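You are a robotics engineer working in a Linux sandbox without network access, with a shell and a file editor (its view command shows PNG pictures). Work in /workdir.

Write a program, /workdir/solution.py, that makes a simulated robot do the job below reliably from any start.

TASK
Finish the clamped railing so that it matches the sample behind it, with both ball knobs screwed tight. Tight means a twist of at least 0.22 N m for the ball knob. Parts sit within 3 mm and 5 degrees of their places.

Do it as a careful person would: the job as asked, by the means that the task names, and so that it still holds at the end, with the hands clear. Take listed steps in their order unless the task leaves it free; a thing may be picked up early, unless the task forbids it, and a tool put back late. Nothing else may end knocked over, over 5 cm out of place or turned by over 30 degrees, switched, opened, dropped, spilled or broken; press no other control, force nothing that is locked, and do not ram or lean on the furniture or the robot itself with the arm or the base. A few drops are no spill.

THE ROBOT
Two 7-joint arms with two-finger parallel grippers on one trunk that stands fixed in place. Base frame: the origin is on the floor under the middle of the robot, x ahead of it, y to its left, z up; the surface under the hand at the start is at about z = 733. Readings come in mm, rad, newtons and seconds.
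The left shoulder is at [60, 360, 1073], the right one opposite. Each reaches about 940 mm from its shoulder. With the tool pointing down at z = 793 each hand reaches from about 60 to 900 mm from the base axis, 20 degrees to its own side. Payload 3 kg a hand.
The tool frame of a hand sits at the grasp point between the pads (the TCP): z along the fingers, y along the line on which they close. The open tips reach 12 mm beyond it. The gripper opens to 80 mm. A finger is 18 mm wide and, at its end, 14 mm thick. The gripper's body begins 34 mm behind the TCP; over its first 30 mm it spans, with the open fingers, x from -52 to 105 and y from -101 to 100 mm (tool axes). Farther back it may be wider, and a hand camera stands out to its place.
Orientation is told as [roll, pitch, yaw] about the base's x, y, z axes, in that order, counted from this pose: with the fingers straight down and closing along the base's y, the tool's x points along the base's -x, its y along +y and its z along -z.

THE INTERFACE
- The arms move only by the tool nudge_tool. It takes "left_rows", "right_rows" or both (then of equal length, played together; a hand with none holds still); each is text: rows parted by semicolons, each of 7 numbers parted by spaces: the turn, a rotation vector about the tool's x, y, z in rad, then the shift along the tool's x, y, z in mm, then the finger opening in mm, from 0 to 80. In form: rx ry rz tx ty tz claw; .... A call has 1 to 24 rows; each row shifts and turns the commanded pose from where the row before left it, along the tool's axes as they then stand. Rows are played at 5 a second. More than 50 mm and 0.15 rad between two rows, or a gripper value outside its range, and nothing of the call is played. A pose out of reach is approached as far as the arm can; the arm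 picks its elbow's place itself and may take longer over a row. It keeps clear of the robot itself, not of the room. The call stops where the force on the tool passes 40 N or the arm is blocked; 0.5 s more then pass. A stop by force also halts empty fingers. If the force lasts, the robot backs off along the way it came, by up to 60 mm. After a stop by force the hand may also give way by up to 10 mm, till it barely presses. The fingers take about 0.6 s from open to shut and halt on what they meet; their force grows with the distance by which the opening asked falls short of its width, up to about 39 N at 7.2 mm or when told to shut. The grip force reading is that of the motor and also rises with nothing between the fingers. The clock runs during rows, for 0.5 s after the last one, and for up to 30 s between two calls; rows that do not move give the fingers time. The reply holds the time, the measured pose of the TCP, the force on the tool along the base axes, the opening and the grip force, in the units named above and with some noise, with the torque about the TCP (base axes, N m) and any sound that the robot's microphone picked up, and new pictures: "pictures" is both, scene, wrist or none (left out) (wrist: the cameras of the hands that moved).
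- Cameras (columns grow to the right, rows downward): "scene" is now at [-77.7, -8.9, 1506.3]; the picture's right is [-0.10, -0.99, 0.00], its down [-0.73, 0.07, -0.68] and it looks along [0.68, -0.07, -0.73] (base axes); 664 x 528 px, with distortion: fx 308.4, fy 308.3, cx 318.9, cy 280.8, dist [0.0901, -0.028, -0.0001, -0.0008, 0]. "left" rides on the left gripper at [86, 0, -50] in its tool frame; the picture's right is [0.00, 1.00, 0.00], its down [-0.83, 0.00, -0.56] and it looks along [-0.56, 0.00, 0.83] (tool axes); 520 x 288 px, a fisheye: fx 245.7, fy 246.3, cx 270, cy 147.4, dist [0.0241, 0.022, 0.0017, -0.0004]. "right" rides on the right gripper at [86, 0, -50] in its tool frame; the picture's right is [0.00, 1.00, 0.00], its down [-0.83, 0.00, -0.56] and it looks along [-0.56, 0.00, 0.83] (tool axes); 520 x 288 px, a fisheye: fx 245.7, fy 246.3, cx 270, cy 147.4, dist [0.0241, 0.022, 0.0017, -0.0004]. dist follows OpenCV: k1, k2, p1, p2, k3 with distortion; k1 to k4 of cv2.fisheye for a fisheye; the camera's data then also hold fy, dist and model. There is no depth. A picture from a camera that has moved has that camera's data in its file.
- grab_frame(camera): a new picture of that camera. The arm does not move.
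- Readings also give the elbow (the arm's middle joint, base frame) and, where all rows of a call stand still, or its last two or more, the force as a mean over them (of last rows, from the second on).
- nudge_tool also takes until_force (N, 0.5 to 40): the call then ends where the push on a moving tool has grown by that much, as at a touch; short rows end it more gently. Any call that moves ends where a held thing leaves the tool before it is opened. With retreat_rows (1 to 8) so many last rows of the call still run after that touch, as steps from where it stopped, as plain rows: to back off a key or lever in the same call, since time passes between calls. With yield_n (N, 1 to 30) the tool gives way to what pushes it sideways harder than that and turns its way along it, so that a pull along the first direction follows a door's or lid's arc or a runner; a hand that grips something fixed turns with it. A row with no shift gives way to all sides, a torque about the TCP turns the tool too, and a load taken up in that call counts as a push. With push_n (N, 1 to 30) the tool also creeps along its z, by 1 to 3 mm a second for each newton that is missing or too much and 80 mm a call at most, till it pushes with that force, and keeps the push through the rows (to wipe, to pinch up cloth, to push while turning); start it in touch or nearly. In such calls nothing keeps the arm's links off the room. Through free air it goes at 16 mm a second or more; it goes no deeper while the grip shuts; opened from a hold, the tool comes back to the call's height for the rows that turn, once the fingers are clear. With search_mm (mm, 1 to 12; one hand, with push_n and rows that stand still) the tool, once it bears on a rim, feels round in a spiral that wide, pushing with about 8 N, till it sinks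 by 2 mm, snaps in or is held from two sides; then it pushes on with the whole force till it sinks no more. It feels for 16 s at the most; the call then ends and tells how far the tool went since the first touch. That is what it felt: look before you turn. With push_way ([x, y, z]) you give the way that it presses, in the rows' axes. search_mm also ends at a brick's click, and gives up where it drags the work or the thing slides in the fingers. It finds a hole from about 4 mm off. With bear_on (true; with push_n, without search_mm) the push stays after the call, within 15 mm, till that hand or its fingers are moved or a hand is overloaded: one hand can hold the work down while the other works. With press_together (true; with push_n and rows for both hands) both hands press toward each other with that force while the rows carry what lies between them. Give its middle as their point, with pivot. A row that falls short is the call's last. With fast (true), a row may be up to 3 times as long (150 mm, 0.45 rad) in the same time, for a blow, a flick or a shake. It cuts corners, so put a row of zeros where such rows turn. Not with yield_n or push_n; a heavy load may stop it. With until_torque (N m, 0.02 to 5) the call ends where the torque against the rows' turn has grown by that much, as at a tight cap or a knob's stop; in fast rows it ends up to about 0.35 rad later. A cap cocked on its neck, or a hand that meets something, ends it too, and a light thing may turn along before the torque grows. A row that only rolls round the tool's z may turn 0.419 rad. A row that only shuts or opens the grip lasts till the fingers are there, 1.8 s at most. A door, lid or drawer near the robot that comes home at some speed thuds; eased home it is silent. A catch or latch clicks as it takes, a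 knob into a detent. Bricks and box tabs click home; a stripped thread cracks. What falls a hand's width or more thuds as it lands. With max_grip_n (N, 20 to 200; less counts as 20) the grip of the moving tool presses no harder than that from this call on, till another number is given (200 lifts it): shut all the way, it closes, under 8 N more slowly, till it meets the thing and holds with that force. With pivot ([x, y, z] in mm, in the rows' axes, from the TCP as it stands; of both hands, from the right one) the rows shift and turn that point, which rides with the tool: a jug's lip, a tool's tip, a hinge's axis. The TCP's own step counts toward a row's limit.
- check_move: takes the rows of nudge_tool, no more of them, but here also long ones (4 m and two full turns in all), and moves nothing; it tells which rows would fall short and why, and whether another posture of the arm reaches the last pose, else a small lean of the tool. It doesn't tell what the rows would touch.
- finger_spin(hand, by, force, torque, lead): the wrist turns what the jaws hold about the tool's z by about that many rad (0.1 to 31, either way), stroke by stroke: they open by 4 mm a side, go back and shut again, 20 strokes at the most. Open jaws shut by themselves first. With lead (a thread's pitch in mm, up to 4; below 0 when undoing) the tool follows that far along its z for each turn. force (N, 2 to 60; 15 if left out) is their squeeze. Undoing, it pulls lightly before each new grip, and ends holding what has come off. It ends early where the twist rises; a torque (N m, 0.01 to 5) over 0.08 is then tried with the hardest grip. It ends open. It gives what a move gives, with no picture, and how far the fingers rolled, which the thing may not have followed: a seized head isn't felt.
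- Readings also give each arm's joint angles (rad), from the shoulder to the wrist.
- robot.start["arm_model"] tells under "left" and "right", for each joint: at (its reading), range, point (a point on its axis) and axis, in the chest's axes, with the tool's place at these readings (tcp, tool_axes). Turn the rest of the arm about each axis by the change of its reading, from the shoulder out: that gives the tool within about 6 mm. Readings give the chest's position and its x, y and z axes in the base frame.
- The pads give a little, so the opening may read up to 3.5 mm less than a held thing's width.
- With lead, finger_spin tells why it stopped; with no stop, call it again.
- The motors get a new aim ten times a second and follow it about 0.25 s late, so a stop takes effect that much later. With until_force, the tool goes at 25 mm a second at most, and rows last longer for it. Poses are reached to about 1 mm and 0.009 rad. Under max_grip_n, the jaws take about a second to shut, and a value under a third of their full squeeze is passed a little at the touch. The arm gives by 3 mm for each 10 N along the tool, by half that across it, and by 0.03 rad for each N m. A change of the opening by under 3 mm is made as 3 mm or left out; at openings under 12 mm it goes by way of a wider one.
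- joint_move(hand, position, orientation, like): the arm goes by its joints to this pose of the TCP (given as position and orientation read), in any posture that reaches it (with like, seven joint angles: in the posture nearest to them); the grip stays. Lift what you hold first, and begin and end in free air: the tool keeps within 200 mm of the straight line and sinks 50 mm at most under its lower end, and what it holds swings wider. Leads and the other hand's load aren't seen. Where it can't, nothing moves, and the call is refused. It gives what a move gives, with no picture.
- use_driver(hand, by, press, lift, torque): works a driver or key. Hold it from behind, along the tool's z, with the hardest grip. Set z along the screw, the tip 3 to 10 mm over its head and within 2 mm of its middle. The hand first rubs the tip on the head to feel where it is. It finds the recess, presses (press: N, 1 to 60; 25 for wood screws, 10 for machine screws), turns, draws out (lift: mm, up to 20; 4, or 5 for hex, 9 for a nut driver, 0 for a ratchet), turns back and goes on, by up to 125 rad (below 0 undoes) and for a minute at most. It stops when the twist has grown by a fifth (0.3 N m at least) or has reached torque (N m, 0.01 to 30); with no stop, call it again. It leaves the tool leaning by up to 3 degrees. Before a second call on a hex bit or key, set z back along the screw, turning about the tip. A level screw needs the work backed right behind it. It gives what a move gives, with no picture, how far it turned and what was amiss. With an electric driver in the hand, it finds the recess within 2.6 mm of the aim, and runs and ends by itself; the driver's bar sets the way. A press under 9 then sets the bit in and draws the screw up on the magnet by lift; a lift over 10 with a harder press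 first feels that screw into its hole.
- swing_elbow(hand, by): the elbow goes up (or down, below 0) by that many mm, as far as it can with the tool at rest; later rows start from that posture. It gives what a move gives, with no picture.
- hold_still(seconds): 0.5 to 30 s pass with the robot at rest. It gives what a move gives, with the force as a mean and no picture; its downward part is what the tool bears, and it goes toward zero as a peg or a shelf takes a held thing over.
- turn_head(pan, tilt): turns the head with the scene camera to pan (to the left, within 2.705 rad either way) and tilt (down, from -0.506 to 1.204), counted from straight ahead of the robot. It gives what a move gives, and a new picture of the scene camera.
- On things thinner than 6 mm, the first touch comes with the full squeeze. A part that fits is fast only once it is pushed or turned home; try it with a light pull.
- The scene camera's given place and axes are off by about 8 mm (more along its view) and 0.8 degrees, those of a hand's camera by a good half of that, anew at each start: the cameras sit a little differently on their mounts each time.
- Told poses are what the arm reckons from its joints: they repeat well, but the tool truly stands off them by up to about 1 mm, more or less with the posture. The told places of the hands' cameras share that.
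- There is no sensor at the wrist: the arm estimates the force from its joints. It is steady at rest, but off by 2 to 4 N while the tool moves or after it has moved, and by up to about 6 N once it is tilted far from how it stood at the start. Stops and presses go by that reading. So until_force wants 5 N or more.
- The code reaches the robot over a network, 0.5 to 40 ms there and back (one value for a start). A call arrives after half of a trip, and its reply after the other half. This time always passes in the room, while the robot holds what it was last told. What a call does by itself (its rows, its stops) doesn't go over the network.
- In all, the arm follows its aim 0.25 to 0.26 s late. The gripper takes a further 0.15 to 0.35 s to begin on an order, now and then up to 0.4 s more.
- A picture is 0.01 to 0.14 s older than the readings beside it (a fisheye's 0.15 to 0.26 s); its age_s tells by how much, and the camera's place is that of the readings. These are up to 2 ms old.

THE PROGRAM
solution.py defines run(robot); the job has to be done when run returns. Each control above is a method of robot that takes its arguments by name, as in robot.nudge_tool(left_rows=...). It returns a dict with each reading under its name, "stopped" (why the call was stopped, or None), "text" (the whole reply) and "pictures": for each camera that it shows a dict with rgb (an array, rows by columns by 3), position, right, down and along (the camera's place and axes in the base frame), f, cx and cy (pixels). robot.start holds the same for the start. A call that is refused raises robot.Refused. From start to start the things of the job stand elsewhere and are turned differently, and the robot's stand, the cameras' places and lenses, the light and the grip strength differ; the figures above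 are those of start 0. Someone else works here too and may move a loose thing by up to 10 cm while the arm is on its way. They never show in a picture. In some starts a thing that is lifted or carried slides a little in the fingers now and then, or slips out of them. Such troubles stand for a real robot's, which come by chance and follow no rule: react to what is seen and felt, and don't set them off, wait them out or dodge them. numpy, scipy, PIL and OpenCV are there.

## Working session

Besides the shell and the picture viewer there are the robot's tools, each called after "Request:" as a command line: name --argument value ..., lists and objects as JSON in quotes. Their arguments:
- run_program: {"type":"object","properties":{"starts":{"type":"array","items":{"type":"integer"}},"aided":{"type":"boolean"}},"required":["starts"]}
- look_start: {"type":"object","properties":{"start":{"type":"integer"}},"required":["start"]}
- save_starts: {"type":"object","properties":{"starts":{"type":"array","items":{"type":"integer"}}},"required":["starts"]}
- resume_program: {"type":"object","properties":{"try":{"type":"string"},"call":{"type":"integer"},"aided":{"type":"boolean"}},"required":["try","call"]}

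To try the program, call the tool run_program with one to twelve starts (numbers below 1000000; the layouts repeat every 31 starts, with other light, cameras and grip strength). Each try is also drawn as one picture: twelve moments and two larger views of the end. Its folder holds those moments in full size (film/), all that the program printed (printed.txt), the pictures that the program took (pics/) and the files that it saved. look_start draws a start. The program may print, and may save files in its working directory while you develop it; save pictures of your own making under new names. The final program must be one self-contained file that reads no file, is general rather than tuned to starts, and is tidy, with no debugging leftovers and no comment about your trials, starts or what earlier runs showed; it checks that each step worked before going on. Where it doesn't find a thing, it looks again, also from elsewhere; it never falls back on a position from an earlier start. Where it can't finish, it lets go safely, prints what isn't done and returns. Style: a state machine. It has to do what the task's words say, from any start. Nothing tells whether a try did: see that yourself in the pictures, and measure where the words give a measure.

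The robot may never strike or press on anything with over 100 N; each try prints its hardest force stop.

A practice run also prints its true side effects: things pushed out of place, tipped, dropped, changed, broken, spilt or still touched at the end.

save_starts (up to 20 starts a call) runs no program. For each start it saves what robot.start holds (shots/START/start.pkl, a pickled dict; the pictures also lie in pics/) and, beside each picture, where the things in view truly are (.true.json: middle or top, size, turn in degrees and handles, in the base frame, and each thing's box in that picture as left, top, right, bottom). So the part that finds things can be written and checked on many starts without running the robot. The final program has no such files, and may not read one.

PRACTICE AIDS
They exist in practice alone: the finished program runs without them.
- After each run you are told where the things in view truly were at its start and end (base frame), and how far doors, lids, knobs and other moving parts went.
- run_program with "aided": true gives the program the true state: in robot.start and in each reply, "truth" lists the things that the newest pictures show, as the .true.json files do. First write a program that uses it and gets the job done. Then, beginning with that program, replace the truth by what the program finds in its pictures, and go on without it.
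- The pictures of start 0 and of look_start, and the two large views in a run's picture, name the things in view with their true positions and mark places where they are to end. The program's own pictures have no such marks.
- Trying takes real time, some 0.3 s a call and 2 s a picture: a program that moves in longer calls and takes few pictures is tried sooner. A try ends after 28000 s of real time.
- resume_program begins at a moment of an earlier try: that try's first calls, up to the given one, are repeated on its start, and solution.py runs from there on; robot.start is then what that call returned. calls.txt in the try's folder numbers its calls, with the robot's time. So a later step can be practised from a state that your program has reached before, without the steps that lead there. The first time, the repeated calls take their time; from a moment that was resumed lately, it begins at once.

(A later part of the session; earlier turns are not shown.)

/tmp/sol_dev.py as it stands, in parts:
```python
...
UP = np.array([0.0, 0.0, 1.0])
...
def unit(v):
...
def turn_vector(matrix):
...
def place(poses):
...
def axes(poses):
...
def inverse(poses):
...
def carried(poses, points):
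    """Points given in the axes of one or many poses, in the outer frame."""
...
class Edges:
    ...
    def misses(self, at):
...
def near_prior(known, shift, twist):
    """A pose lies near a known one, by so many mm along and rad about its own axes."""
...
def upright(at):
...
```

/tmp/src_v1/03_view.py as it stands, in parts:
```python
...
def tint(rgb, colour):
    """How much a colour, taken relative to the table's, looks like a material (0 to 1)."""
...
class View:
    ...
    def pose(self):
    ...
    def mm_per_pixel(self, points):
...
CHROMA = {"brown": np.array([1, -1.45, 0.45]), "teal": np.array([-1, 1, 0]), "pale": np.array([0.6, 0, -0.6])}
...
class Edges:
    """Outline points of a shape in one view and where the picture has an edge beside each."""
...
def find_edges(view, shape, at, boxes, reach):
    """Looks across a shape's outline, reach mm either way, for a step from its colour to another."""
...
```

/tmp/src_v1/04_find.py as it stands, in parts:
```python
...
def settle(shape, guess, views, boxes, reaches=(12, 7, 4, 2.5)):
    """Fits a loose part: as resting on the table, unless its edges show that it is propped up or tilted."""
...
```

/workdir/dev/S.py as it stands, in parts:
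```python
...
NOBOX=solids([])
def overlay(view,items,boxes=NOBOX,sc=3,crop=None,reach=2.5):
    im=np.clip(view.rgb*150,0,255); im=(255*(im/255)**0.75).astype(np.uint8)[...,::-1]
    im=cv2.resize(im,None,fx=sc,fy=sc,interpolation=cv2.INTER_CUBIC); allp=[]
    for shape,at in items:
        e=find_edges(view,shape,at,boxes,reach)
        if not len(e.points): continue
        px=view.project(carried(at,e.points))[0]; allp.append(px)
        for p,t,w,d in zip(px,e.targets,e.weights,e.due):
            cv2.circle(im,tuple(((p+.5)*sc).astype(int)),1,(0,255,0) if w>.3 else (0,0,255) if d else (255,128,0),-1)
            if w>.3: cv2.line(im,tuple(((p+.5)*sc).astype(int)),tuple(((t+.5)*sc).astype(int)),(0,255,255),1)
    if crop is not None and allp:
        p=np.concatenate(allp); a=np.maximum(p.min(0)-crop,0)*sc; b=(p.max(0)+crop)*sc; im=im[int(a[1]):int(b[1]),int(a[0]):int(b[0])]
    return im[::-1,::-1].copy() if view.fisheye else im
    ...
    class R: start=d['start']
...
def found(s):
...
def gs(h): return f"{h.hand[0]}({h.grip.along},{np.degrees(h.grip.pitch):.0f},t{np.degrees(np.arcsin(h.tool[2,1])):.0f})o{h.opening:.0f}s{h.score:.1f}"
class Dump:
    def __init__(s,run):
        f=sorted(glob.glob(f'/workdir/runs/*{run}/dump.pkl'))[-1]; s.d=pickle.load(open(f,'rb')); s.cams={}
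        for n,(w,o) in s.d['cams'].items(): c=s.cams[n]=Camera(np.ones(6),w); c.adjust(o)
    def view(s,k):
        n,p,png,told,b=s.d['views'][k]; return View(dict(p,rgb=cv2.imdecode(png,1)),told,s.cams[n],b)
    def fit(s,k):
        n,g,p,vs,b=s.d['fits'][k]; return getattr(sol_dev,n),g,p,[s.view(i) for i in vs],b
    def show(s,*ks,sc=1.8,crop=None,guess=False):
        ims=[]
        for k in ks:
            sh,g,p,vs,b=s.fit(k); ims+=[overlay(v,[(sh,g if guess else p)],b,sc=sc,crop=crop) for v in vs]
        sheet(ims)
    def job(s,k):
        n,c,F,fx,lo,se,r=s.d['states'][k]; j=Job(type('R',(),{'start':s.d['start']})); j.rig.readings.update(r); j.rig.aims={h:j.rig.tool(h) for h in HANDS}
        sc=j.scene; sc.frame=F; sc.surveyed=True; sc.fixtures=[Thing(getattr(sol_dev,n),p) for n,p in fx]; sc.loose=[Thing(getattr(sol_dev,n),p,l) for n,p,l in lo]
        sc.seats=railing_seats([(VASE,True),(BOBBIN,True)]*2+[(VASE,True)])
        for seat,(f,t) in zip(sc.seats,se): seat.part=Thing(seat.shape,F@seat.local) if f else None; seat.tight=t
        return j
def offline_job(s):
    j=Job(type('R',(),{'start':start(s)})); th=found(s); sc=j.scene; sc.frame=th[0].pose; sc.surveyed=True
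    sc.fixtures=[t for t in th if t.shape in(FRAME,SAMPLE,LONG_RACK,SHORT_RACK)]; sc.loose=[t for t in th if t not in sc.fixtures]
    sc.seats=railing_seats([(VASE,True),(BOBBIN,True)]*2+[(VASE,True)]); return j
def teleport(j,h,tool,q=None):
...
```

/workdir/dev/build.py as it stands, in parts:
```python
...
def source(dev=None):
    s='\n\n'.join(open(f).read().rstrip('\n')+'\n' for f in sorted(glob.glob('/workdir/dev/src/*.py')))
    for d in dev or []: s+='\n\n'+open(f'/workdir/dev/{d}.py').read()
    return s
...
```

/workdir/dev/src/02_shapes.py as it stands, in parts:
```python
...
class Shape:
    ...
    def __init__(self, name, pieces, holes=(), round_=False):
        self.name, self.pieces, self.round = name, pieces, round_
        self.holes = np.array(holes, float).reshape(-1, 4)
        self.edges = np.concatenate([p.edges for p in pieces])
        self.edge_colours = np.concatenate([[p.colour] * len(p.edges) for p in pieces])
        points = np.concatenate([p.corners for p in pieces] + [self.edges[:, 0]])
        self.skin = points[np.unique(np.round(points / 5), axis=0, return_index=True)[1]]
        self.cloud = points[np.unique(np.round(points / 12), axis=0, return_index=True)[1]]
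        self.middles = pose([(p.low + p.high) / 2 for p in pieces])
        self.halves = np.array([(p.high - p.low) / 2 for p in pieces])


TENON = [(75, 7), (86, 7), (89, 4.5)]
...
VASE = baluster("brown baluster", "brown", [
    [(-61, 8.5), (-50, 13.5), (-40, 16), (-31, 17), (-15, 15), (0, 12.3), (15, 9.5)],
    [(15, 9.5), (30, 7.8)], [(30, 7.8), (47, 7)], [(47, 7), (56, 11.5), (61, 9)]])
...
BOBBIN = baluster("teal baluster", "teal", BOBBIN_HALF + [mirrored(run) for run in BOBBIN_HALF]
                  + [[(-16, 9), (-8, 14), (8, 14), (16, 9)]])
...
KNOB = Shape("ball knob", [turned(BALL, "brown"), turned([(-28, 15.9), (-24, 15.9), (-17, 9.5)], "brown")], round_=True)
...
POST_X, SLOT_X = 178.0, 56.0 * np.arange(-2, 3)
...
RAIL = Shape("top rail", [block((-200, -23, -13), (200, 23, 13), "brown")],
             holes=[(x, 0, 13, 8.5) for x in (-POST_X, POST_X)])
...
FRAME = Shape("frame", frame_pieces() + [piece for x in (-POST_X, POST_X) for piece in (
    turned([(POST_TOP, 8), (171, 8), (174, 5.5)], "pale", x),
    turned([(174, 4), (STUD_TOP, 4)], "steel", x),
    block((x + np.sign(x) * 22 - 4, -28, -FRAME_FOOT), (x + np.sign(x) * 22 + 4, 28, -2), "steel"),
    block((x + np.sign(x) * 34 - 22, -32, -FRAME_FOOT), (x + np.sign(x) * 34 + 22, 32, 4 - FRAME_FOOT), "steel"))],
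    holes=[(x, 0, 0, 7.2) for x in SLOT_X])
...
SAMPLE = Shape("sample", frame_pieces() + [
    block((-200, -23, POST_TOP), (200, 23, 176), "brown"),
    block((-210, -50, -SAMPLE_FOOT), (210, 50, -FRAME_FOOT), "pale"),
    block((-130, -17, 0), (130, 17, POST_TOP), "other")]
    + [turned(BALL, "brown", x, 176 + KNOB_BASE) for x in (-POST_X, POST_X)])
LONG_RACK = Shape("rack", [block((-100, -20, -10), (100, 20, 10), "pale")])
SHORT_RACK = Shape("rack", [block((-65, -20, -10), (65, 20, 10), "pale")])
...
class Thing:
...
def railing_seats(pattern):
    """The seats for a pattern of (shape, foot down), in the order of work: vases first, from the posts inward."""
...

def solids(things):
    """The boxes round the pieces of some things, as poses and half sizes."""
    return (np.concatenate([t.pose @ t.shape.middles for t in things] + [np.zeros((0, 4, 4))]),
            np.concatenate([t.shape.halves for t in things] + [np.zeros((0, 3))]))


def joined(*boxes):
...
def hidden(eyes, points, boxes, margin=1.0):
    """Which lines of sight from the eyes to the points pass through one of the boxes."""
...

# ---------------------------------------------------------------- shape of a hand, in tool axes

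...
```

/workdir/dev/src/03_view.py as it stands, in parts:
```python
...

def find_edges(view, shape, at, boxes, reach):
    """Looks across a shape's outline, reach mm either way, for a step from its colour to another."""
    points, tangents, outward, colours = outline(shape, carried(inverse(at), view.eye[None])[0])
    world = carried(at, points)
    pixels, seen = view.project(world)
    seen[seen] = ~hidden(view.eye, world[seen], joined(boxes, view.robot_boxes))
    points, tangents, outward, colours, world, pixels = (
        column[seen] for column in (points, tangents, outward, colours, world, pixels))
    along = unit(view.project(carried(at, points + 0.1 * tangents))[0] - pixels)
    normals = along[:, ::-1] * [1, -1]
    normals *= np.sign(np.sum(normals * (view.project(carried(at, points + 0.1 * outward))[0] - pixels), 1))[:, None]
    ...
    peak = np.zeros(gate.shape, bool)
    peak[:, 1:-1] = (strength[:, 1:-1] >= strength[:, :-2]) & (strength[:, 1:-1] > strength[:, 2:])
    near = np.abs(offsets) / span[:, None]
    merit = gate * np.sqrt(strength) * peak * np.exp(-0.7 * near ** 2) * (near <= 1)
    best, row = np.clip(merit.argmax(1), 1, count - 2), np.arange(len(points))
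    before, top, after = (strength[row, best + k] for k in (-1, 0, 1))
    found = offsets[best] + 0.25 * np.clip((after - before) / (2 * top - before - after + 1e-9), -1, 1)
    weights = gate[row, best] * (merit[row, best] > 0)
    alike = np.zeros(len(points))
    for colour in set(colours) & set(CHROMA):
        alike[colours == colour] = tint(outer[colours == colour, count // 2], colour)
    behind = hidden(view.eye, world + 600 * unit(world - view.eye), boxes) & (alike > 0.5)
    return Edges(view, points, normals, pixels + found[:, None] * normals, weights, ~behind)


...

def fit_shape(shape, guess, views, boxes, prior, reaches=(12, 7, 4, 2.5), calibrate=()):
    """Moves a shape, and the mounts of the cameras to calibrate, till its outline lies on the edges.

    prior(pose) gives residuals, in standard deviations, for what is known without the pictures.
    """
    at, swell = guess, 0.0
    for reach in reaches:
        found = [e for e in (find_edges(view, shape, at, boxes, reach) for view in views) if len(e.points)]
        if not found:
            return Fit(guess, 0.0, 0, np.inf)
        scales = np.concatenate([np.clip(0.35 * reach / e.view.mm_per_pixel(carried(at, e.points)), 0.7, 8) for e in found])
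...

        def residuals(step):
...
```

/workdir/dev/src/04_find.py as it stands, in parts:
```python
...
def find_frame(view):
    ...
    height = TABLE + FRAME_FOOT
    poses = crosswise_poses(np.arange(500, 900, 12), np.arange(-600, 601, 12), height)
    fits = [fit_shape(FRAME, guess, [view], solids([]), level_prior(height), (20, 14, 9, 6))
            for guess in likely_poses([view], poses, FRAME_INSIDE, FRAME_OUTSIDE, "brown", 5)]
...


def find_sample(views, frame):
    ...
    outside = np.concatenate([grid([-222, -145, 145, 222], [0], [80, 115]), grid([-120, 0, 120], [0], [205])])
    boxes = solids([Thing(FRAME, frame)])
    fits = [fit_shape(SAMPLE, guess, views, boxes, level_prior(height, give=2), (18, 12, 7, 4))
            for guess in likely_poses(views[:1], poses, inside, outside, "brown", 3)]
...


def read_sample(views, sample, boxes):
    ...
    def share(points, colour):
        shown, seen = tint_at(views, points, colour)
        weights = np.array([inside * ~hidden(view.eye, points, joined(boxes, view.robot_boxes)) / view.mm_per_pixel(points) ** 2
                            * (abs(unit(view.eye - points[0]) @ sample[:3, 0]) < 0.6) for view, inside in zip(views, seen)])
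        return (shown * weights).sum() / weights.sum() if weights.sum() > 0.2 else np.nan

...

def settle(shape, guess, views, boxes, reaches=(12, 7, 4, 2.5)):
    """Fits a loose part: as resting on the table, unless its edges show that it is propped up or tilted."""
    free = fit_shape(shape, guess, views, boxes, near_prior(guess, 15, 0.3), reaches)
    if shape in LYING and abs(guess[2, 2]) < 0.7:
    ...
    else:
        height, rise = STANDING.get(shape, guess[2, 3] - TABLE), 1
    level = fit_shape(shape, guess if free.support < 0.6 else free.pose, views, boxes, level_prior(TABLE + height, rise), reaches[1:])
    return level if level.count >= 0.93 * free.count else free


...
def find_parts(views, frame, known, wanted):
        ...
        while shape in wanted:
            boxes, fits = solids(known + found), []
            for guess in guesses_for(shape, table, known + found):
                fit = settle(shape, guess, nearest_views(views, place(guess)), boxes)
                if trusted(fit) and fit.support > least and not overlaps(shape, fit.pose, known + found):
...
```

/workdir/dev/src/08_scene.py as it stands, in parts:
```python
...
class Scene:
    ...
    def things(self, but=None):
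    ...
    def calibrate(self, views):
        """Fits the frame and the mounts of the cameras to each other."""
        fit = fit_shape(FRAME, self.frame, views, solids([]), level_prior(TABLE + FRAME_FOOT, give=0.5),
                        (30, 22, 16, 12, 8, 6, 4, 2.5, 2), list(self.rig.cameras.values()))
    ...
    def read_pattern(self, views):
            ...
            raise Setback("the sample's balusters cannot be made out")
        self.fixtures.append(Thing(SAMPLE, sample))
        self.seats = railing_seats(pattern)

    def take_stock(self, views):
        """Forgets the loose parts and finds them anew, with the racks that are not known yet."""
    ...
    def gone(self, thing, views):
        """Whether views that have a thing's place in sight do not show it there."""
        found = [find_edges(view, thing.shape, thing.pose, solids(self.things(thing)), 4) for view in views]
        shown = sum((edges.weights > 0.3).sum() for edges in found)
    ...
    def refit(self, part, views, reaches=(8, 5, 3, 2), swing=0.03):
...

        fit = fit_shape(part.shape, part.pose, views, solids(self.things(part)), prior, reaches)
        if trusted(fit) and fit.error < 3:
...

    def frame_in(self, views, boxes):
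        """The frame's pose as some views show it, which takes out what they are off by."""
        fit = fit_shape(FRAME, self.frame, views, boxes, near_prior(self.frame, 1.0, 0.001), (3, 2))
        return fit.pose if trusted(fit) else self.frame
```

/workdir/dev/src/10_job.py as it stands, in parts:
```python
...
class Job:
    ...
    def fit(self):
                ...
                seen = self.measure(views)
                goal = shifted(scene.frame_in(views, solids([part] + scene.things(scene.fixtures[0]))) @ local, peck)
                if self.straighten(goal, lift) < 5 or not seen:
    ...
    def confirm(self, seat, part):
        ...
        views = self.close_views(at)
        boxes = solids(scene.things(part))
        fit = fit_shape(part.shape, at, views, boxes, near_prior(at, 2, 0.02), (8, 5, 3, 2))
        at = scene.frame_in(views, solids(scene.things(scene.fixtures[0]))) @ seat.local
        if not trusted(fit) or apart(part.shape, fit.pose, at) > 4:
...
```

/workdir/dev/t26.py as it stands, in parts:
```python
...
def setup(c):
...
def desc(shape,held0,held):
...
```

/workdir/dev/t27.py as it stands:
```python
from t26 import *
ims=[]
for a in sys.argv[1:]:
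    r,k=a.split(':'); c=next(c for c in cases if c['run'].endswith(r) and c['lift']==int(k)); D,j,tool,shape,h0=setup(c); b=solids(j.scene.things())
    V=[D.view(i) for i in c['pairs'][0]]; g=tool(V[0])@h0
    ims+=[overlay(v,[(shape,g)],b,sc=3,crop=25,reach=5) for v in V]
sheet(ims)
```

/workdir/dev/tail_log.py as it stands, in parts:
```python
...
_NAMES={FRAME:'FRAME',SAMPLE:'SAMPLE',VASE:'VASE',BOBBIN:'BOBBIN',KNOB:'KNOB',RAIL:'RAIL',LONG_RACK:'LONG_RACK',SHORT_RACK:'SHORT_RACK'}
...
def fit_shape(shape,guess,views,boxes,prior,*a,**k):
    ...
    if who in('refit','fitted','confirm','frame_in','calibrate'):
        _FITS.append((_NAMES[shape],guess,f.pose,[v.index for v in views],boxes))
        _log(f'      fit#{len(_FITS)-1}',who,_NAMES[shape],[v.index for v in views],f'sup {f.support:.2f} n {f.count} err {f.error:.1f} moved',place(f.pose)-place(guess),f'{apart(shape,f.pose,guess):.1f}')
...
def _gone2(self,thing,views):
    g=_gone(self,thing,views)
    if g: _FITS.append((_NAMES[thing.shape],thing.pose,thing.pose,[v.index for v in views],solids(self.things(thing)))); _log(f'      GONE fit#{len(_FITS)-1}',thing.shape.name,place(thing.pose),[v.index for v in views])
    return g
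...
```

View /workdir/dev/a.png

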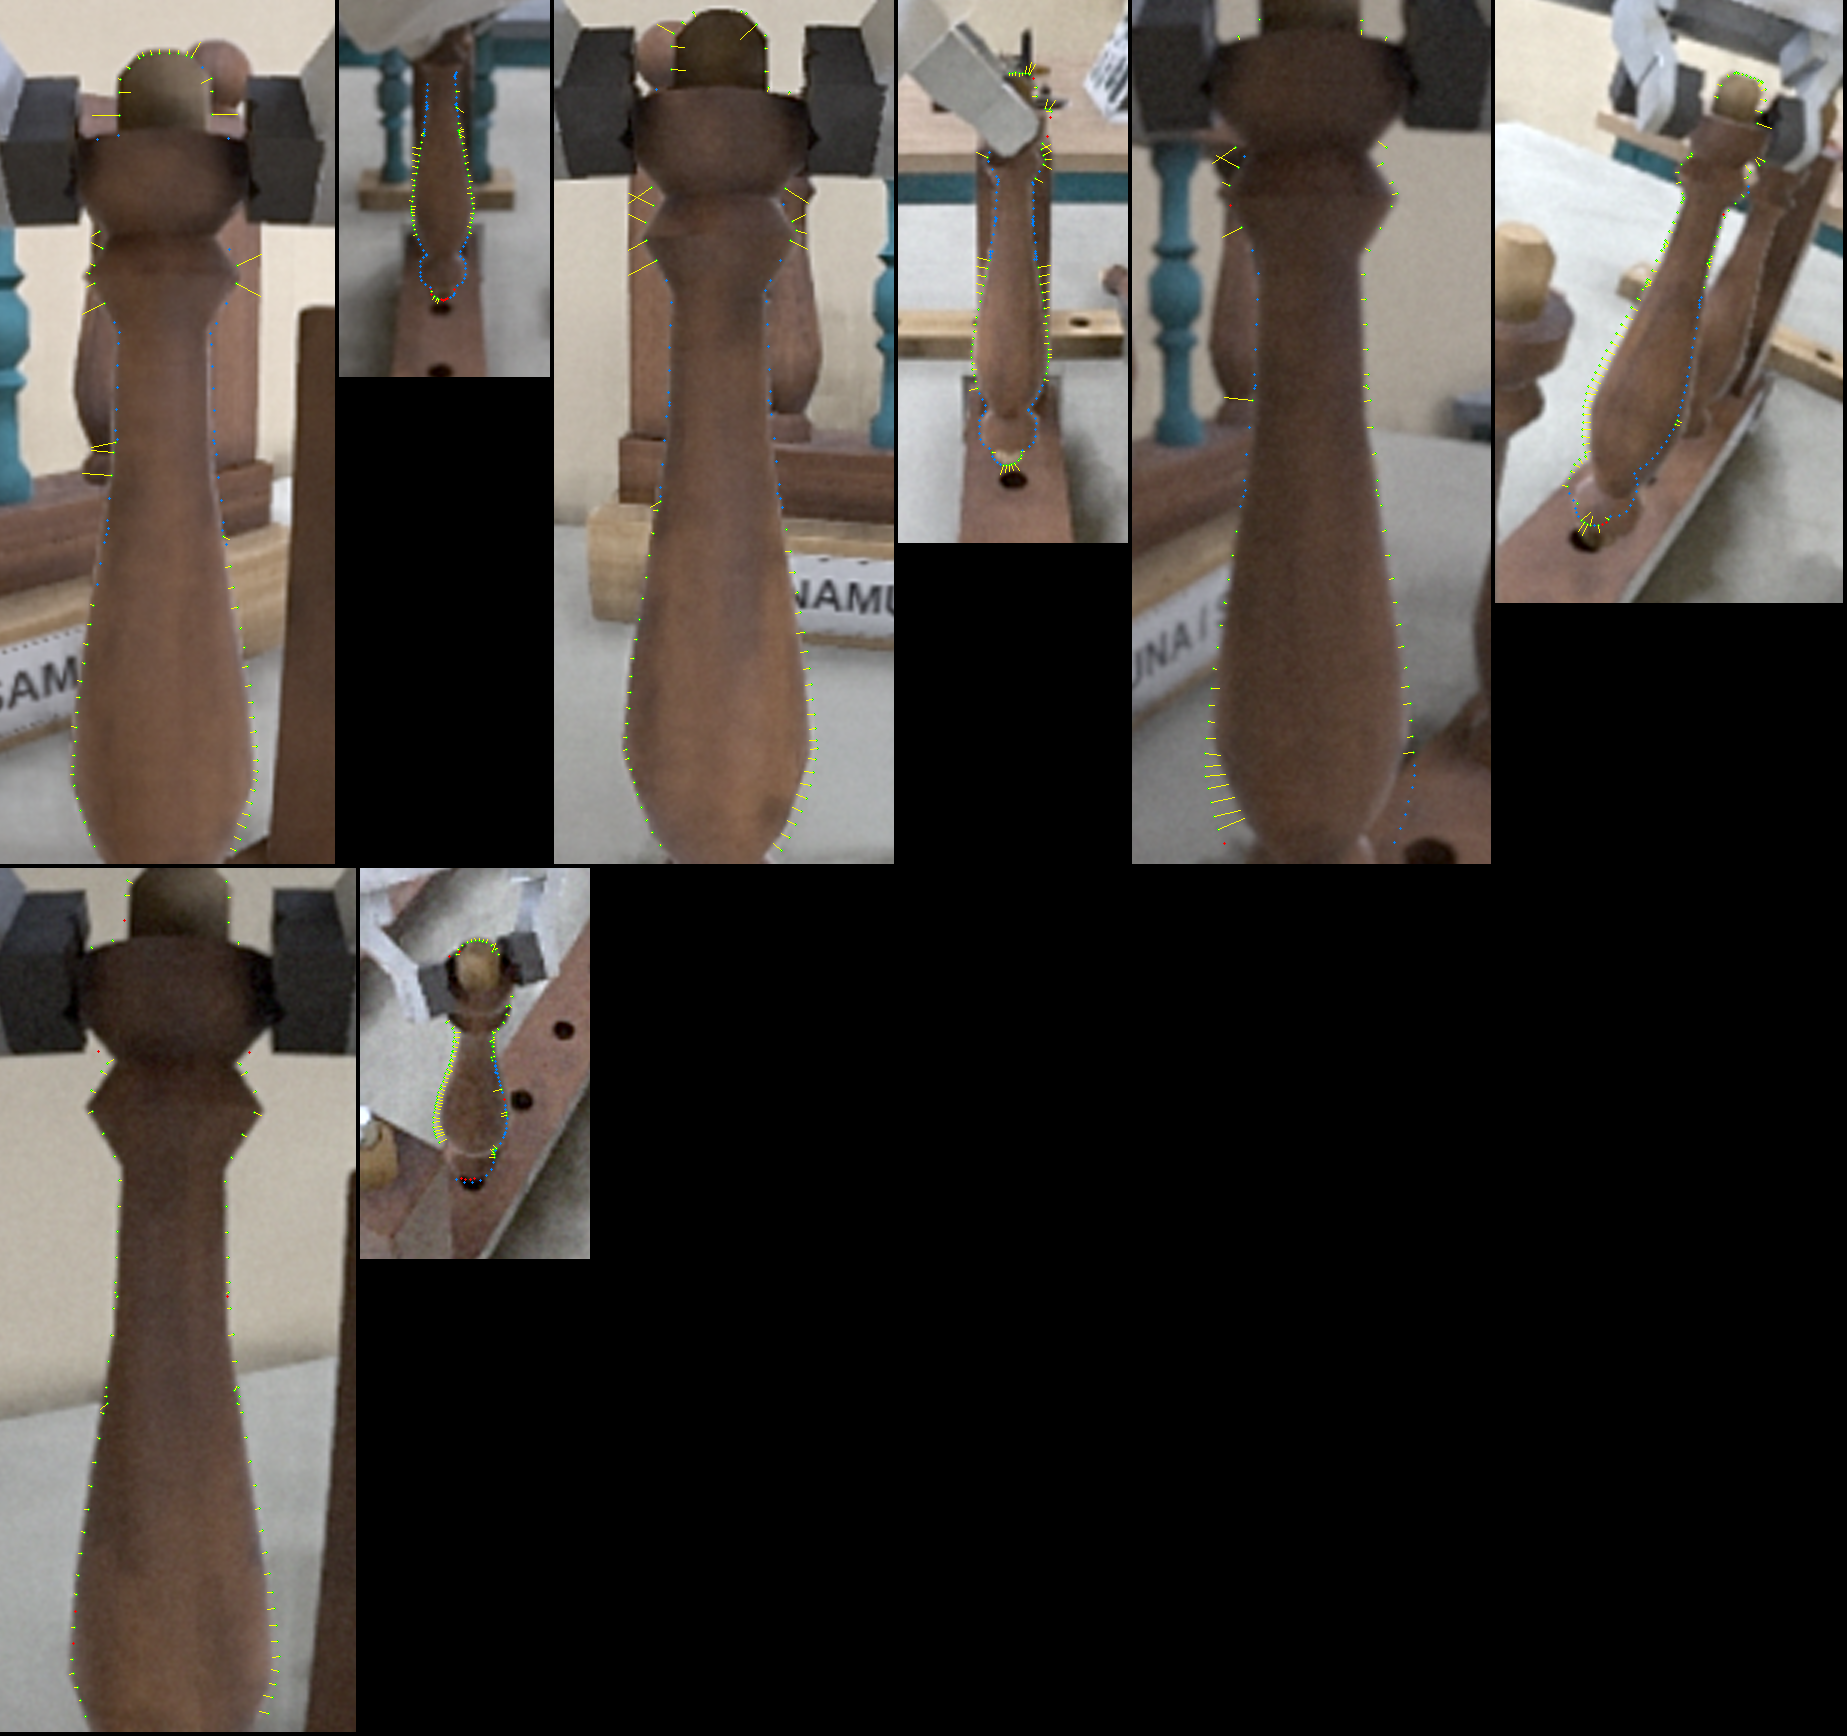

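```bash
cd /workdir/dev; cp -r src /tmp/src_v2; python3 - <<'E'
import re
def sub(f,a,b,n=1):
    p='/workdir/dev/src/'+f; s=open(p).read(); assert s.count(a)>=1,(f,a); 
    if n==1: assert s.count(a)==1,(f,a,s.count(a))
    open(p,'w').write(s.replace(a,b))
sub('02_shapes.py','''        self.halves = np.array([(p.high - p.low) / 2 for p in pieces])
''','''        self.halves = np.array([(p.high - p.low) / 2 for p in pieces])
        self.colours = np.array([p.colour for p in pieces])
''')
sub('02_shapes.py','''def solids(things):
    """The boxes round the pieces of some things, as poses and half sizes."""
    return (np.concatenate([t.pose @ t.shape.middles for t in things] + [np.zeros((0, 4, 4))]),
            np.concatenate([t.shape.halves for t in things] + [np.zeros((0, 3))]))
''','''def solids(things, colour=None):
    """The boxes round the pieces of some things, or round those of one colour, as poses and half sizes."""
    chosen = [(t, (t.shape.colours == colour) | (colour is None)) for t in things]
    return (np.concatenate([t.pose @ t.shape.middles[own] for t, own in chosen] + [np.zeros((0, 4, 4))]),
            np.concatenate([t.shape.halves[own] for t, own in chosen] + [np.zeros((0, 3))]))
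''')
sub('02_shapes.py','''# ---------------------------------------------------------------- shape of a hand''','''def backed(eyes, points, boxes, margin=1.0):
    """Which lines of sight go on from the points to one of the boxes."""
    return hidden(points, points + 800 * unit(points - eyes), boxes, margin)


# ---------------------------------------------------------------- shape of a hand''')
sub('03_view.py','''def find_edges(view, shape, at, boxes, reach):
    """Looks across a shape's outline, reach mm either way, for a step from its colour to another."""
''','''def find_edges(view, shape, at, others, reach):
    """Looks across a shape's outline, reach mm either way, for a step from its colour to another.

    Where one of the other things stands behind it in the same colour, no edge is due and none is believed.
    """
''')
sub('03_view.py','joined(boxes, view.robot_boxes))\n    points,','joined(solids(others), view.robot_boxes))\n    points,')
sub('03_view.py','''    alike = np.zeros(len(points))
    for colour in set(colours) & set(CHROMA):
        alike[colours == colour] = tint(outer[colours == colour, count // 2], colour)
    behind = hidden(view.eye, world + 600 * unit(world - view.eye), boxes) & (alike > 0.5)
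    return Edges(view, points, normals, pixels + found[:, None] * normals, weights, ~behind)
''','''    beside = carried(at, points + (found * view.mm_per_pixel(world))[:, None] * outward)
    due = np.ones(len(points), bool)
    for colour in set(colours) & set(CHROMA):
        own, alike = colours == colour, solids(others, colour)
        due[own] = ~backed(view.eye, world[own], alike, 2)
        weights[own] *= ~backed(view.eye, beside[own], alike, 2)
    return Edges(view, points, normals, pixels + found[:, None] * normals, weights, due)
''')
sub('03_view.py','def fit_shape(shape, guess, views, boxes, prior,','def fit_shape(shape, guess, views, others, prior,')
sub('03_view.py','find_edges(view, shape, at, boxes, reach) for view','find_edges(view, shape, at, others, reach) for view')
sub('04_find.py','[view], solids([]), level','[view], [], level')
sub('04_find.py','''    boxes = solids([Thing(FRAME, frame)])
    fits = [fit_shape(SAMPLE, guess, views, boxes,''','''    fits = [fit_shape(SAMPLE, guess, views, [Thing(FRAME, frame)],''')
sub('04_find.py','def settle(shape, guess, views, boxes,','def settle(shape, guess, views, others,')
sub('04_find.py','free = fit_shape(shape, guess, views, boxes,','free = fit_shape(shape, guess, views, others,')
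sub('04_find.py','else free.pose, views, boxes,','else free.pose, views, others,')
sub('04_find.py','''            boxes, fits = solids(known + found), []
''','''            fits = []
''')
sub('04_find.py','place(guess)), boxes)','place(guess)), known + found)')
sub('08_scene.py','views, solids([]), level','views, [], level')
sub('08_scene.py','thing.pose, solids(self.things(thing)), 4)','thing.pose, self.things(thing), 4)')
sub('08_scene.py','views, solids(self.things(part)), prior','views, self.things(part), prior')
sub('08_scene.py','''    def frame_in(self, views, boxes):
        """The frame's pose as some views show it, which takes out what they are off by."""
        fit = fit_shape(FRAME, self.frame, views, boxes,''','''    def frame_in(self, views, extra=()):
        """The frame's pose as some views show it, which takes out what they are off by."""
        fit = fit_shape(FRAME, self.frame, views, self.things(self.fixtures[0]) + list(extra),''')
sub('08_scene.py','''        self.fixtures.append(Thing(SAMPLE, sample))
        self.seats = railing_seats(pattern)
''','''        self.seats = railing_seats(pattern)
        self.fixtures += [Thing(SAMPLE, sample)] + [Thing(s.shape, sample @ s.local) for s in self.seats if s.stage == 0]
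''')
sub('10_job.py','scene.frame_in(views, solids([part] + scene.things(scene.fixtures[0])))','scene.frame_in(views, [part])')
sub('10_job.py','''        boxes = solids(scene.things(part))
        fit = fit_shape(part.shape, at, views, boxes,''','''        fit = fit_shape(part.shape, at, views, scene.things(part),''')
sub('10_job.py','scene.frame_in(views, solids(scene.things(scene.fixtures[0])))','scene.frame_in(views)')
E
cat > ed.py <<'E'
def sub(f,a,b,n=1):
    import glob
    p=glob.glob('/workdir/dev/src/'+f+'*')[0] if f[0].isdigit() else '/workdir/dev/'+f; s=open(p).read(); assert s.count(a)>=1,(f,a)
    if n==1: assert s.count(a)==1,(f,a,s.count(a))
    open(p,'w').write(s.replace(a,b))
def between(f,a,z,b):
    "replace from a up to (not including) z"
    import glob
    p=glob.glob('/workdir/dev/src/'+f+'*')[0] if f[0].isdigit() else '/workdir/dev/'+f; s=open(p).read(); assert s.count(a)==1,(f,a,s.count(a))
    i=s.index(a); k=s.index(z,i+1) if z else len(s); open(p,'w').write(s[:i]+b+s[k:])
E
python3 - <<'E'
from ed import *
sub('S.py','def overlay(view,items,boxes=NOBOX,','def overlay(view,items,boxes=(),')
sub('S.py','''    def fit(s,k):
        n,g,p,vs,b=s.d['fits'][k]; return''','''    def fit(s,k):
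        n,g,p,vs,b=s.d['fits'][k]; b=things_of(b); return''')
sub('S.py','''class Dump:''','''def with_sample(th):
    sm=[t for t in th if t.shape is SAMPLE]
    if sm and not any(t.shape is VASE and np.linalg.norm(place(t.pose)-place(sm[0].pose))<200 and upright(t.pose) and t.pose[2,3]>880 for t in th):
        th=th+[Thing(sh,sm[0].pose@pose([x,0,75])) for x,sh in zip(SLOT_X,[VASE,BOBBIN,VASE,BOBBIN,VASE])]
    return th
def things_of(b):
    if isinstance(b,list): return [Thing(getattr(sol_dev,n),p) for n,p in b]
    P,H=b; out=[]; i=0
    while i<len(H):
        sh=next(sh for sh in(FRAME,SAMPLE,VASE,BOBBIN,KNOB,RAIL,LONG_RACK,SHORT_RACK) if len(H)-i>=len(sh.halves) and np.allclose(H[i:i+len(sh.halves)],sh.halves,atol=1))
        out.append(Thing(sh,P[i]@inverse(sh.middles[0]))); i+=len(sh.halves)
    return with_sample(out)
class Dump:''')
sub('S.py',"sc.fixtures=[Thing(getattr(sol_dev,n),p) for n,p in fx];","sc.fixtures=with_sample([Thing(getattr(sol_dev,n),p) for n,p in fx]);")
sub('S.py',"sc.loose=[t for t in th if t not in sc.fixtures]\n","sc.loose=[t for t in th if t not in sc.fixtures]; sc.fixtures=with_sample(sc.fixtures)\n")
sub('tail_log.py',"[v.index for v in views],boxes))","[v.index for v in views],[(_NAMES[t.shape],t.pose) for t in boxes]))")
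sub('tail_log.py',"solids(self.things(thing))));","[(_NAMES[t.shape],t.pose) for t in self.things(thing)]));")
E
sed -i 's/b=solids(j.scene.things())/b=j.scene.things()/' t26.py t27.py
cat > t28.py <<'E'
from t26 import *
def gp(tool,held,slide,swing):
    back=inverse(held); 
    def prior(at):
        ch=inverse(tool)@at@back
        return np.concatenate([place(ch)/[slide,.7,slide],turn_vector(axes(ch))/[.008,swing,.008]])
    return prior
for c in cases:
    if c['shape']!=sys.argv[1] or not c['pairs']: continue
    D,j,tool,shape,h0=setup(c); b=j.scene.things(); out=f"{c['run'][9:]:2} v{c['lift']:3} {str([round(l) for l,_ in c['lowers']]):8}"
    for vs in ([c['lift']],c['pairs'][0][:1],c['pairs'][0]):
        V=[D.view(i) for i in vs]; t=tool(V[0]); g=t@h0
        f=fit_shape(shape,g,V,b,gp(t,h0,1.5,.05),(8,5,3,2))
        out+=" | "+re.sub(r'\(.*\) ','',desc(shape,h0,inverse(t)@f.pose))+f" s{f.support:.2f} n{f.count:3}"
    print(out.replace('sw ',''))
E
sed -i '1a import re' t28.py; export OMP_NUM_THREADS=1 OPENBLAS_NUM_THREADS=1; python3 t28.py VASE
```

```text
0  v 36 [0]      | -0.008 d[+0.5 +0.5 -0.1] s0.98 n 97 | -0.013 d[+0.4 +0.5 -0.2] s0.98 n 90 | -0.020 d[-0.0 +0.5 +0.6] s0.77 n122
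0  v 44 [0]      | -0.030 d[-0.5 -0.3 -0.3] s0.99 n 78 | -0.025 d[-0.6 -0.1 +0.1] s0.93 n 57 | -0.017 d[-0.4 -0.2 -0.1] s0.75 n 73
0  v 58 [-1]     | -0.015 d[-0.5 +0.0 -0.5] s0.99 n106 | -0.016 d[-0.6 +0.2 -0.3] s0.96 n 74 | -0.029 d[-1.3 +0.2 +1.4] s0.80 n126
12 v109 [13, 13, 0] | -0.011 d[-0.4 -0.3 -0.0] s0.96 n 82 | -0.011 d[-0.5 -0.3 -0.3] s0.93 n 79 | -0.021 d[-0.6 -0.3 +0.1] s0.81 n126
12 v129 [-1]     | -0.013 d[-0.2 +0.1 +0.1] s1.00 n100 | -0.024 d[-0.4 -0.1 +0.8] s0.93 n 65 | -0.022 d[-0.5 -0.1 +1.6] s0.75 n101
12 v143 [14, 13, 0] | -0.012 d[+0.2 -0.4 -0.1] s1.00 n 87 | -0.013 d[+0.1 -0.5 -0.0] s0.99 n 69 | -0.014 d[+0.2 -0.5 +0.2] s0.85 n140
13 v 48 [0]      | -0.007 d[-0.5 +0.1 +0.9] s0.97 n 89 | -0.018 d[-0.4 +0.2 +0.5] s0.93 n 77 | -0.020 d[-0.6 +0.2 +1.1] s0.81 n126
13 v 56 [-1]     | -0.134 d[+0.2 +0.2 -1.0] s0.90 n104 | -0.129 d[+0.6 +0.2 -1.4] s0.90 n 83 | -0.135 d[+0.5 +0.2 -1.2] s0.84 n134
13 v 64 [0]      | +0.003 d[-0.3 -0.4 -0.6] s0.99 n 90 | +0.002 d[-0.3 -0.3 -0.6] s0.98 n 83 | +0.007 d[-0.4 -0.3 -0.0] s0.84 n148
16 v 46 [13, 8, 8, 13, 16, 12] | -0.010 d[+0.4 +0.5 +0.1] s1.00 n 98 | -0.014 d[+0.3 +0.2 +0.3] s0.89 n 48 | -0.015 d[+0.3 +0.2 +0.3] s0.68 n 52
16 v101 [1]      | -0.016 d[+0.2 +0.3 +0.1] s1.00 n103 | -0.018 d[+0.3 +0.2 -0.0] s0.93 n 51 | -0.014 d[+0.3 +0.2 +0.0] s0.74 n 55
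16 v113 [0]      | -0.022 d[+0.2 -0.1 +0.0] s0.97 n 97 | -0.017 d[+0.3 -0.2 -0.2] s0.99 n 86 | -0.014 d[+0.2 -0.2 +0.1] s0.92 n123
16 v127 [0]      | -0.026 d[-0.3 +0.1 +0.4] s1.00 n 74 | -0.014 d[-0.1 +0.1 +0.5] s0.95 n 37 | -0.023 d[-0.5 +0.1 +0.8] s0.86 n 60
19 v121 [0]      | -0.016 d[-0.3 +0.4 +0.2] s0.99 n100 | -0.016 d[-0.4 +0.3 +0.2] s0.96 n 96 | -0.011 d[-0.3 +0.3 +0.2] s0.85 n104
19 v129 [-1]     | -0.010 d[-0.3 +0.4 -0.6] s0.99 n 87 | -0.021 d[-0.4 +0.4 -0.5] s0.89 n 70 | -0.019 d[-0.3 +0.3 -0.9] s0.76 n136
19 v137 [-1]     | -0.015 d[-0.6 +1.1 -0.6] s0.96 n 75 | -0.024 d[-0.8 +1.0 -0.3] s0.94 n 46 | -0.013 d[-1.0 +1.0 +0.2] s0.82 n112
20 v 82 [0]      | -0.013 d[+0.3 -0.1 -0.3] s0.99 n 75 | -0.015 d[+0.2 -0.1 -0.2] s1.00 n 78 | -0.010 d[+0.2 -0.1 -0.3] s0.89 n 87
20 v 90 [0]      | -0.013 d[-0.6 -0.4 -0.3] s0.95 n 79 | -0.011 d[-0.5 -0.5 -0.8] s1.00 n 74 | -0.014 d[-0.5 -0.5 -0.9] s0.83 n117
20 v 98 [0]      | -0.016 d[-0.3 +0.8 +0.2] s0.99 n 80 | -0.015 d[-0.3 +0.7 +0.4] s0.95 n 60 | -0.013 d[-0.7 +0.7 +1.7] s0.87 n131
24 v 46 [0]      | -0.014 d[-0.2 -0.4 -1.0] s0.95 n 92 | -0.010 d[-2.0 -0.4 -1.5] s0.98 n 94 | -0.004 d[-1.9 -0.4 -1.6] s0.93 n108
24 v 54 [0]      | -0.025 d[+0.7 -0.1 -0.9] s0.95 n 93 | -0.032 d[+0.2 -0.2 -0.4] s0.86 n 43 | -0.067 d[-0.3 -0.1 +0.9] s0.89 n140
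24 v 85 [-1]     | -0.021 d[-0.1 +0.0 -0.7] s0.94 n 90 | -0.023 d[-0.3 +0.0 -0.5] s0.87 n 58 | +0.009 d[-0.2 +0.2 +0.4] s0.86 n169
26 v 51 [13, 0]  | -0.019 d[-0.9 -0.4 -0.6] s0.99 n100 | -0.020 d[-1.0 -0.4 -0.4] s0.99 n 75 | -0.019 d[-0.9 -0.5 -0.6] s0.84 n123
26 v100 [0]      | -0.019 d[+0.1 -0.8 +0.6] s1.00 n 99 | -0.021 d[+0.1 -0.7 +0.5] s1.00 n 84 | -0.022 d[+0.1 -0.8 +0.6] s0.81 n124
26 v114 [0]      | -0.016 d[-0.1 -0.6 -0.4] s0.94 n 72 | -0.016 d[-0.5 -0.6 -1.0] s0.90 n 71 | -0.011 d[-0.5 -0.6 -0.1] s0.78 n130
28 v 38 [0]      | -0.005 d[-0.7 +0.7 +1.1] s0.84 n 59 | -0.007 d[-0.7 +0.8 +0.7] s0.81 n 48 | +0.002 d[-0.9 +0.8 +1.2] s0.81 n104
28 v 52 [0]      | -0.013 d[+0.6 -0.0 -0.7] s1.00 n 96 | -0.016 d[+0.7 -0.0 -0.8] s0.95 n 83 | -0.010 d[+0.6 +0.0 -0.7] s0.86 n132
28 v 83 [-1]     | -0.004 d[-0.5 +0.6 +0.3] s0.95 n 63 | +0.016 d[-0.5 +0.8 +0.1] s0.92 n 44 | +0.012 d[-0.7 +0.9 +1.6] s0.83 n104
3  v 32 [0]      | -0.007 d[+0.1 +1.0 -0.4] s1.00 n 86 | -0.005 d[+0.2 +1.1 -0.7] s0.99 n 75 | +0.007 d[+0.3 +1.1 -0.6] s0.90 n 88
3  v 40 [0]      | -0.027 d[+0.6 +0.1 -0.9] s0.93 n 68 | -0.019 d[-0.1 +0.2 -0.2] s0.94 n 59 | -0.016 d[-0.1 +0.2 -0.0] s0.90 n 66
3  v 54 [0]      | -0.013 d[-0.5 +0.2 -0.9] s1.00 n 92 | -0.025 d[-0.8 +0.2 -0.2] s0.95 n 60 | -0.013 d[-0.9 +0.2 +0.4] s0.86 n137
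4  v 61 [0]      | -0.024 d[-0.8 +0.9 +0.1] s0.96 n 88 | -0.020 d[-0.7 +0.9 -0.2] s0.93 n 78 | -0.015 d[-0.7 +0.9 +0.2] s0.88 n135
4  v 69 [1]      | -0.009 d[-0.1 -1.1 +0.4] s1.00 n 71 | -0.008 d[-0.4 -1.2 +0.3] s0.98 n 46 | +0.003 d[-0.5 -1.2 -0.3] s0.80 n 88
4  v 83 [-2]     | -0.016 d[-0.8 +1.3 +0.5] s0.94 n 89 | -0.018 d[-0.7 +1.3 +0.1] s0.95 n 88 | +0.016 d[-1.0 +1.3 +1.8] s0.74 n134
5  v 28 [14, 14, 0] | -0.018 d[+0.4 -0.7 -0.6] s0.99 n 77 | -0.016 d[+0.2 -0.6 -0.2] s0.98 n 48 | -0.016 d[+0.2 -0.6 -0.2] s0.98 n 48
5  v 50 [0]      | -0.016 d[+0.5 +0.1 +0.2] s0.98 n 80 | -0.073 d[-0.4 +0.1 -0.4] s0.96 n 85 | -0.074 d[-0.2 +0.0 +0.1] s0.83 n 96
5  v 66 [13, 13, 13, 13, 14, 13] | -0.012 d[+0.1 +0.1 +0.4] s0.97 n 84 | -0.094 d[-0.0 +0.2 -0.7] s0.98 n 64 | -0.102 d[-0.4 +0.3 +0.8] s0.80 n115
5  v 95 [0]      | -0.016 d[-0.8 +0.1 -0.5] s0.99 n 86 | -0.018 d[-0.9 +0.4 -0.4] s0.97 n 56 | -0.021 d[-1.1 +0.4 +0.4] s0.85 n120
0  v 39 [0]      | -0.013 d[+0.8 -0.3 -0.1] s1.00 n 80 | -0.007 d[+0.8 -0.2 -0.1] s1.00 n 89 | -0.013 d[+0.8 -0.2 -0.1] s0.91 n144
0  v 47 [-1]     | -0.015 d[-0.4 +0.4 +0.9] s0.98 n100 | -0.015 d[-0.4 +0.4 +0.8] s0.94 n 87 | -0.014 d[-0.5 +0.4 +1.1] s0.82 n104
0  v 61 [0]      | -0.014 d[-0.3 +0.5 -0.4] s1.00 n106 | -0.016 d[-0.3 +0.6 -0.4] s0.97 n 73 | -0.018 d[-0.8 +0.5 +0.7] s0.85 n131
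```

```bash
cd /workdir/dev; export OMP_NUM_THREADS=1 OPENBLAS_NUM_THREADS=1; cat > t29.py <<'E'
from t26 import *
def gp(tool,held,slide,swing):
    back=inverse(held); 
    def prior(at):
        ch=inverse(tool)@at@back
        return np.concatenate([place(ch)/[slide,.7,slide],turn_vector(axes(ch))/[.008,swing,.008]])
    return prior
def foot(F,at):
    L=inverse(F)@at; d=L[:3,2]*np.sign(L[2,2]); p=place(L)-89*d; x=SLOT_X[np.argmin(abs(SLOT_X-p[0]))]; return (axes(F)@(p-[x,0,0]))[:2].round(1)
for c in cases:
    if c['shape'] not in('VASE','BOBBIN') or not any(l>5 for l,_ in c['lowers']) or c['run'].endswith('16'): continue
    D,j,tool,shape,h0=setup(c); b=j.scene.things(); F=j.scene.frame; print(c['run'],c['shape'],c['lift'],c['lowers'],'frame',place(F))
    for l,n in c['lowers'][:3]:
        if l<5 or n>=len(c['pairs']): continue
        V=[D.view(i) for i in c['pairs'][n]]; out=f'  {l} {c["pairs"][n]}'
        def fit(V):
            t=tool(V[0]); f=fit_shape(shape,t@h0,V,b,gp(t,h0,1.5,.05),(8,5,3,2)); return f
        f=fit(V[:1]); out+=f' hand {foot(F,f.pose)}'; f=fit(V); out+=f' both {foot(F,f.pose)}'
        for v in V:
            ff=fit_shape(FRAME,F,[v],j.scene.things(j.scene.fixtures[0])+[Thing(shape,f.pose)],near_prior(F,1.0,.002),(3,2))
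            C=F@inverse(ff.pose); out+=f' C{(carried(C,place(f.pose)[None]-75*UP)[0]-place(f.pose)+75*UP).round(1)}s{ff.support:.2f}n{ff.count}'; v.told=C@v.told
        f=fit(V); out+=f' anch {foot(F,f.pose)}'
        print(out)
E
python3 t29.py
```

```text
019_start12 VASE 109 [(13.2, 1), (13.0, 2), (-0.0, 4)] frame [740.41 -50.29 768.32]
  13.2 [112, 113] hand [-2.7  1.6] both [-2.   1.2] C[1.3 0.8 0.1]s0.97n72 C[0.1 0.  0.2]s0.80n177 anch [-2.   2.8]
  13.0 [114, 115] hand [-4.2  1.4] both [-3.1  0.7] C[1.3 0.8 0.4]s0.96n70 C[ 0.1 -0.1  0.2]s0.80n180 anch [-3.8  2.8]
019_start12 VASE 143 [(13.6, 1), (13.4, 2), (-0.5, 3)] frame [740.41 -50.29 768.32]
  13.6 [146, 147] hand [-1.9 -0. ] both [-1. -0.] C[0.7 0.4 0.2]s1.00n44 C[ 0.1 -0.5  0.4]s0.78n190 anch [-1.7  0.4]
  13.4 [148, 149] hand [-2.7 -0.6] both [-2.2 -0.6] C[0.5 0.3 0.4]s1.00n46 C[ 0.1 -0.4  0.4]s0.76n186 anch [-3.  -0.3]
019_start26 VASE 51 [(13.4, 1), (-0.5, 2)] frame [690.24   0.19 768.61]
  13.4 [54, 55] hand [-1.2 -0.1] both [-2.1  0.1] C[ 0.2 -0.2  1.2]s0.97n71 C[0.1 0.1 0.3]s0.80n250 anch [-2.2 -0.2]
019_start5 VASE 28 [(14.3, 1), (14.2, 2), (0.5, 3)] frame [789.98 -49.97 768.84]
  14.3 [31, 32] hand [-2.   0.9] both [-2.   0.9] C[0.5 0.2 0.6]s0.93n52 C[-0.   0.2 -0.1]s0.85n34 anch [-1.5  1.1]
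  14.2 [33, 34] hand [-2.1  2.5] both [-2.1  2.5] C[0.5 0.2 0.8]s0.93n52 C[-0.1 -0.2 -0.1]s0.85n34 anch [-1.4  2.6]
019_start5 VASE 66 [(13.1, 2), (12.8, 3), (12.8, 5), (13.3, 7), (13.6, 9), (13.2, 11)] frame [789.98 -49.97 768.84]
  13.1 [71, 72] hand [-1.4  2.3] both [-2.4  3.3] C[0.  0.  0.1]s0.70n49 C[0.  0.2 0.3]s0.46n55 anch [-2.1  2.9]
  12.8 [73, 74] hand [-3.2  4. ] both [-4.1  5.1] C[ 0.3 -0.  -0. ]s0.70n48 C[0.2 0.2 0.2]s0.52n62 anch [-3.8  5. ]
  12.8 [77, 78] hand [3.5 3.5] both [2.5 4.5] C[-0.1  0.1  0. ]s0.72n53 C[0.1 0.2 0.2]s0.49n56 anch [2.5 4.5]
```

```bash
cd /workdir/dev; export OMP_NUM_THREADS=1 OPENBLAS_NUM_THREADS=1; cat > t30.py <<'E'
from t26 import *
name=sys.argv[1]; R={'table':[],'held0':[]}
for c in cases:
    if c['shape']!=name or not c['pairs']: continue
    D,j,tool,shape,h0=setup(c); b=j.scene.things()
    def acc(key,v,at):
        e=find_edges(v,shape,at,b,2.5); ok=e.weights>.6; w=carried(at,e.points)
        R[key].append(np.stack([e.points[:,2],-e.misses(at)*v.mm_per_pixel(w),np.hypot(*e.points[:,:2].T)],1)[ok])
    V=[D.view(c['lift']-2),D.view(c['lift']-1)]
    f=fit_shape(shape,c['pose'],V,b,near_prior(c['pose'],1,.005),(3,2,2)); acc('table',V[1],f.pose)
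    v=D.view(c['lift']); t=tool(v); g=t@h0
    def pr(at):
        ch=inverse(t)@at@inverse(h0); return np.concatenate([place(ch)/[.5,1.5,.5],turn_vector(axes(ch))/[.02,.0005,.02]])
    f=fit_shape(shape,g,[v],b,pr,(4,3,2,2))
    if f.support>.85: acc('held0',v,f.pose)
bins=np.arange(-90,91,5)
for lo in bins:
    out=f'{lo+2.5:6.1f}'
    for k in R:
        a=np.concatenate(R[k]); m=a[(a[:,0]>=lo)&(a[:,0]<lo+5)]
        out+=f' | {k} r {np.median(m[:,2]):5.1f} {np.median(m[:,1]):+.2f} n{len(m):3}' if len(m)>8 else ' |'+' '*26
    print(out)
E
python3 t30.py VASE
```

```text
 -87.5 | table r   7.0 -0.18 n 16 |                          
 -82.5 |                           |                          
 -77.5 |                           |                          
 -72.5 | table r  12.9 +0.13 n157 |                          
 -67.5 | table r  12.9 -1.01 n212 |                          
 -62.5 |                           |                          
 -57.5 | table r  11.1 -0.26 n 68 |                          
 -52.5 | table r  12.7 -0.34 n 76 |                          
 -47.5 | table r  14.0 -0.30 n102 | held0 r  14.0 -0.34 n 23
 -42.5 | table r  15.3 -0.46 n156 | held0 r  15.7 -0.59 n 66
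 -37.5 | table r  16.3 -0.31 n184 | held0 r  16.6 -0.47 n108
 -32.5 | table r  16.9 -0.22 n184 | held0 r  16.9 -0.18 n169
 -27.5 | table r  16.7 -0.28 n164 | held0 r  16.5 -0.25 n127
 -22.5 | table r  16.1 -0.13 n 81 | held0 r  16.1 -0.23 n 67
 -17.5 | table r  15.5 -0.17 n162 | held0 r  15.5 -0.19 n144
 -12.5 | table r  14.8 -0.01 n 83 | held0 r  14.8 -0.22 n 74
  -7.5 | table r  13.7 -0.03 n164 | held0 r  13.4 -0.18 n153
  -2.5 | table r  12.7 +0.03 n 81 | held0 r  12.7 -0.13 n 79
   2.5 | table r  12.0 +0.09 n 82 | held0 r  12.0 -0.09 n 80
   7.5 | table r  10.6 +0.16 n163 | held0 r  11.0 -0.01 n160
  12.5 | table r   9.9 +0.26 n 82 | held0 r   9.9 +0.06 n 80
  17.5 | table r   9.4 +0.36 n241 | held0 r   9.4 +0.23 n237
  22.5 | table r   8.9 -0.08 n163 | held0 r   8.9 -0.37 n159
  27.5 | table r   8.1 -0.06 n 82 | held0 r   8.1 -0.27 n 78
  32.5 | table r   7.8 +0.12 n230 | held0 r   7.8 -0.06 n231
  37.5 | table r   7.5 +0.07 n164 | held0 r   7.4 -0.12 n159
  42.5 | table r   7.3 +0.16 n 82 | held0 r   7.3 -0.13 n 80
  47.5 | table r   7.1 +0.24 n207 | held0 r   7.1 -0.10 n211
  52.5 | table r   9.3 +0.24 n163 | held0 r   9.3 +0.39 n158
  57.5 | table r  10.9 -0.80 n176 | held0 r  10.9 -0.34 n163
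  62.5 | table r  10.1 -0.64 n103 | held0 r  10.1 -0.92 n 86
  67.5 | table r  12.9 -0.50 n179 |                          
  72.5 | table r  13.1 -0.34 n 82 |                          
  77.5 | table r  12.9 -0.02 n265 | held0 r  12.9 +0.04 n109
  82.5 | table r   7.0 +0.02 n157 | held0 r   7.0 -0.04 n 98
  87.5 | table r   4.5 -0.03 n464 | held0 r   4.5 -0.03 n283
  92.5 |                           |                          
```

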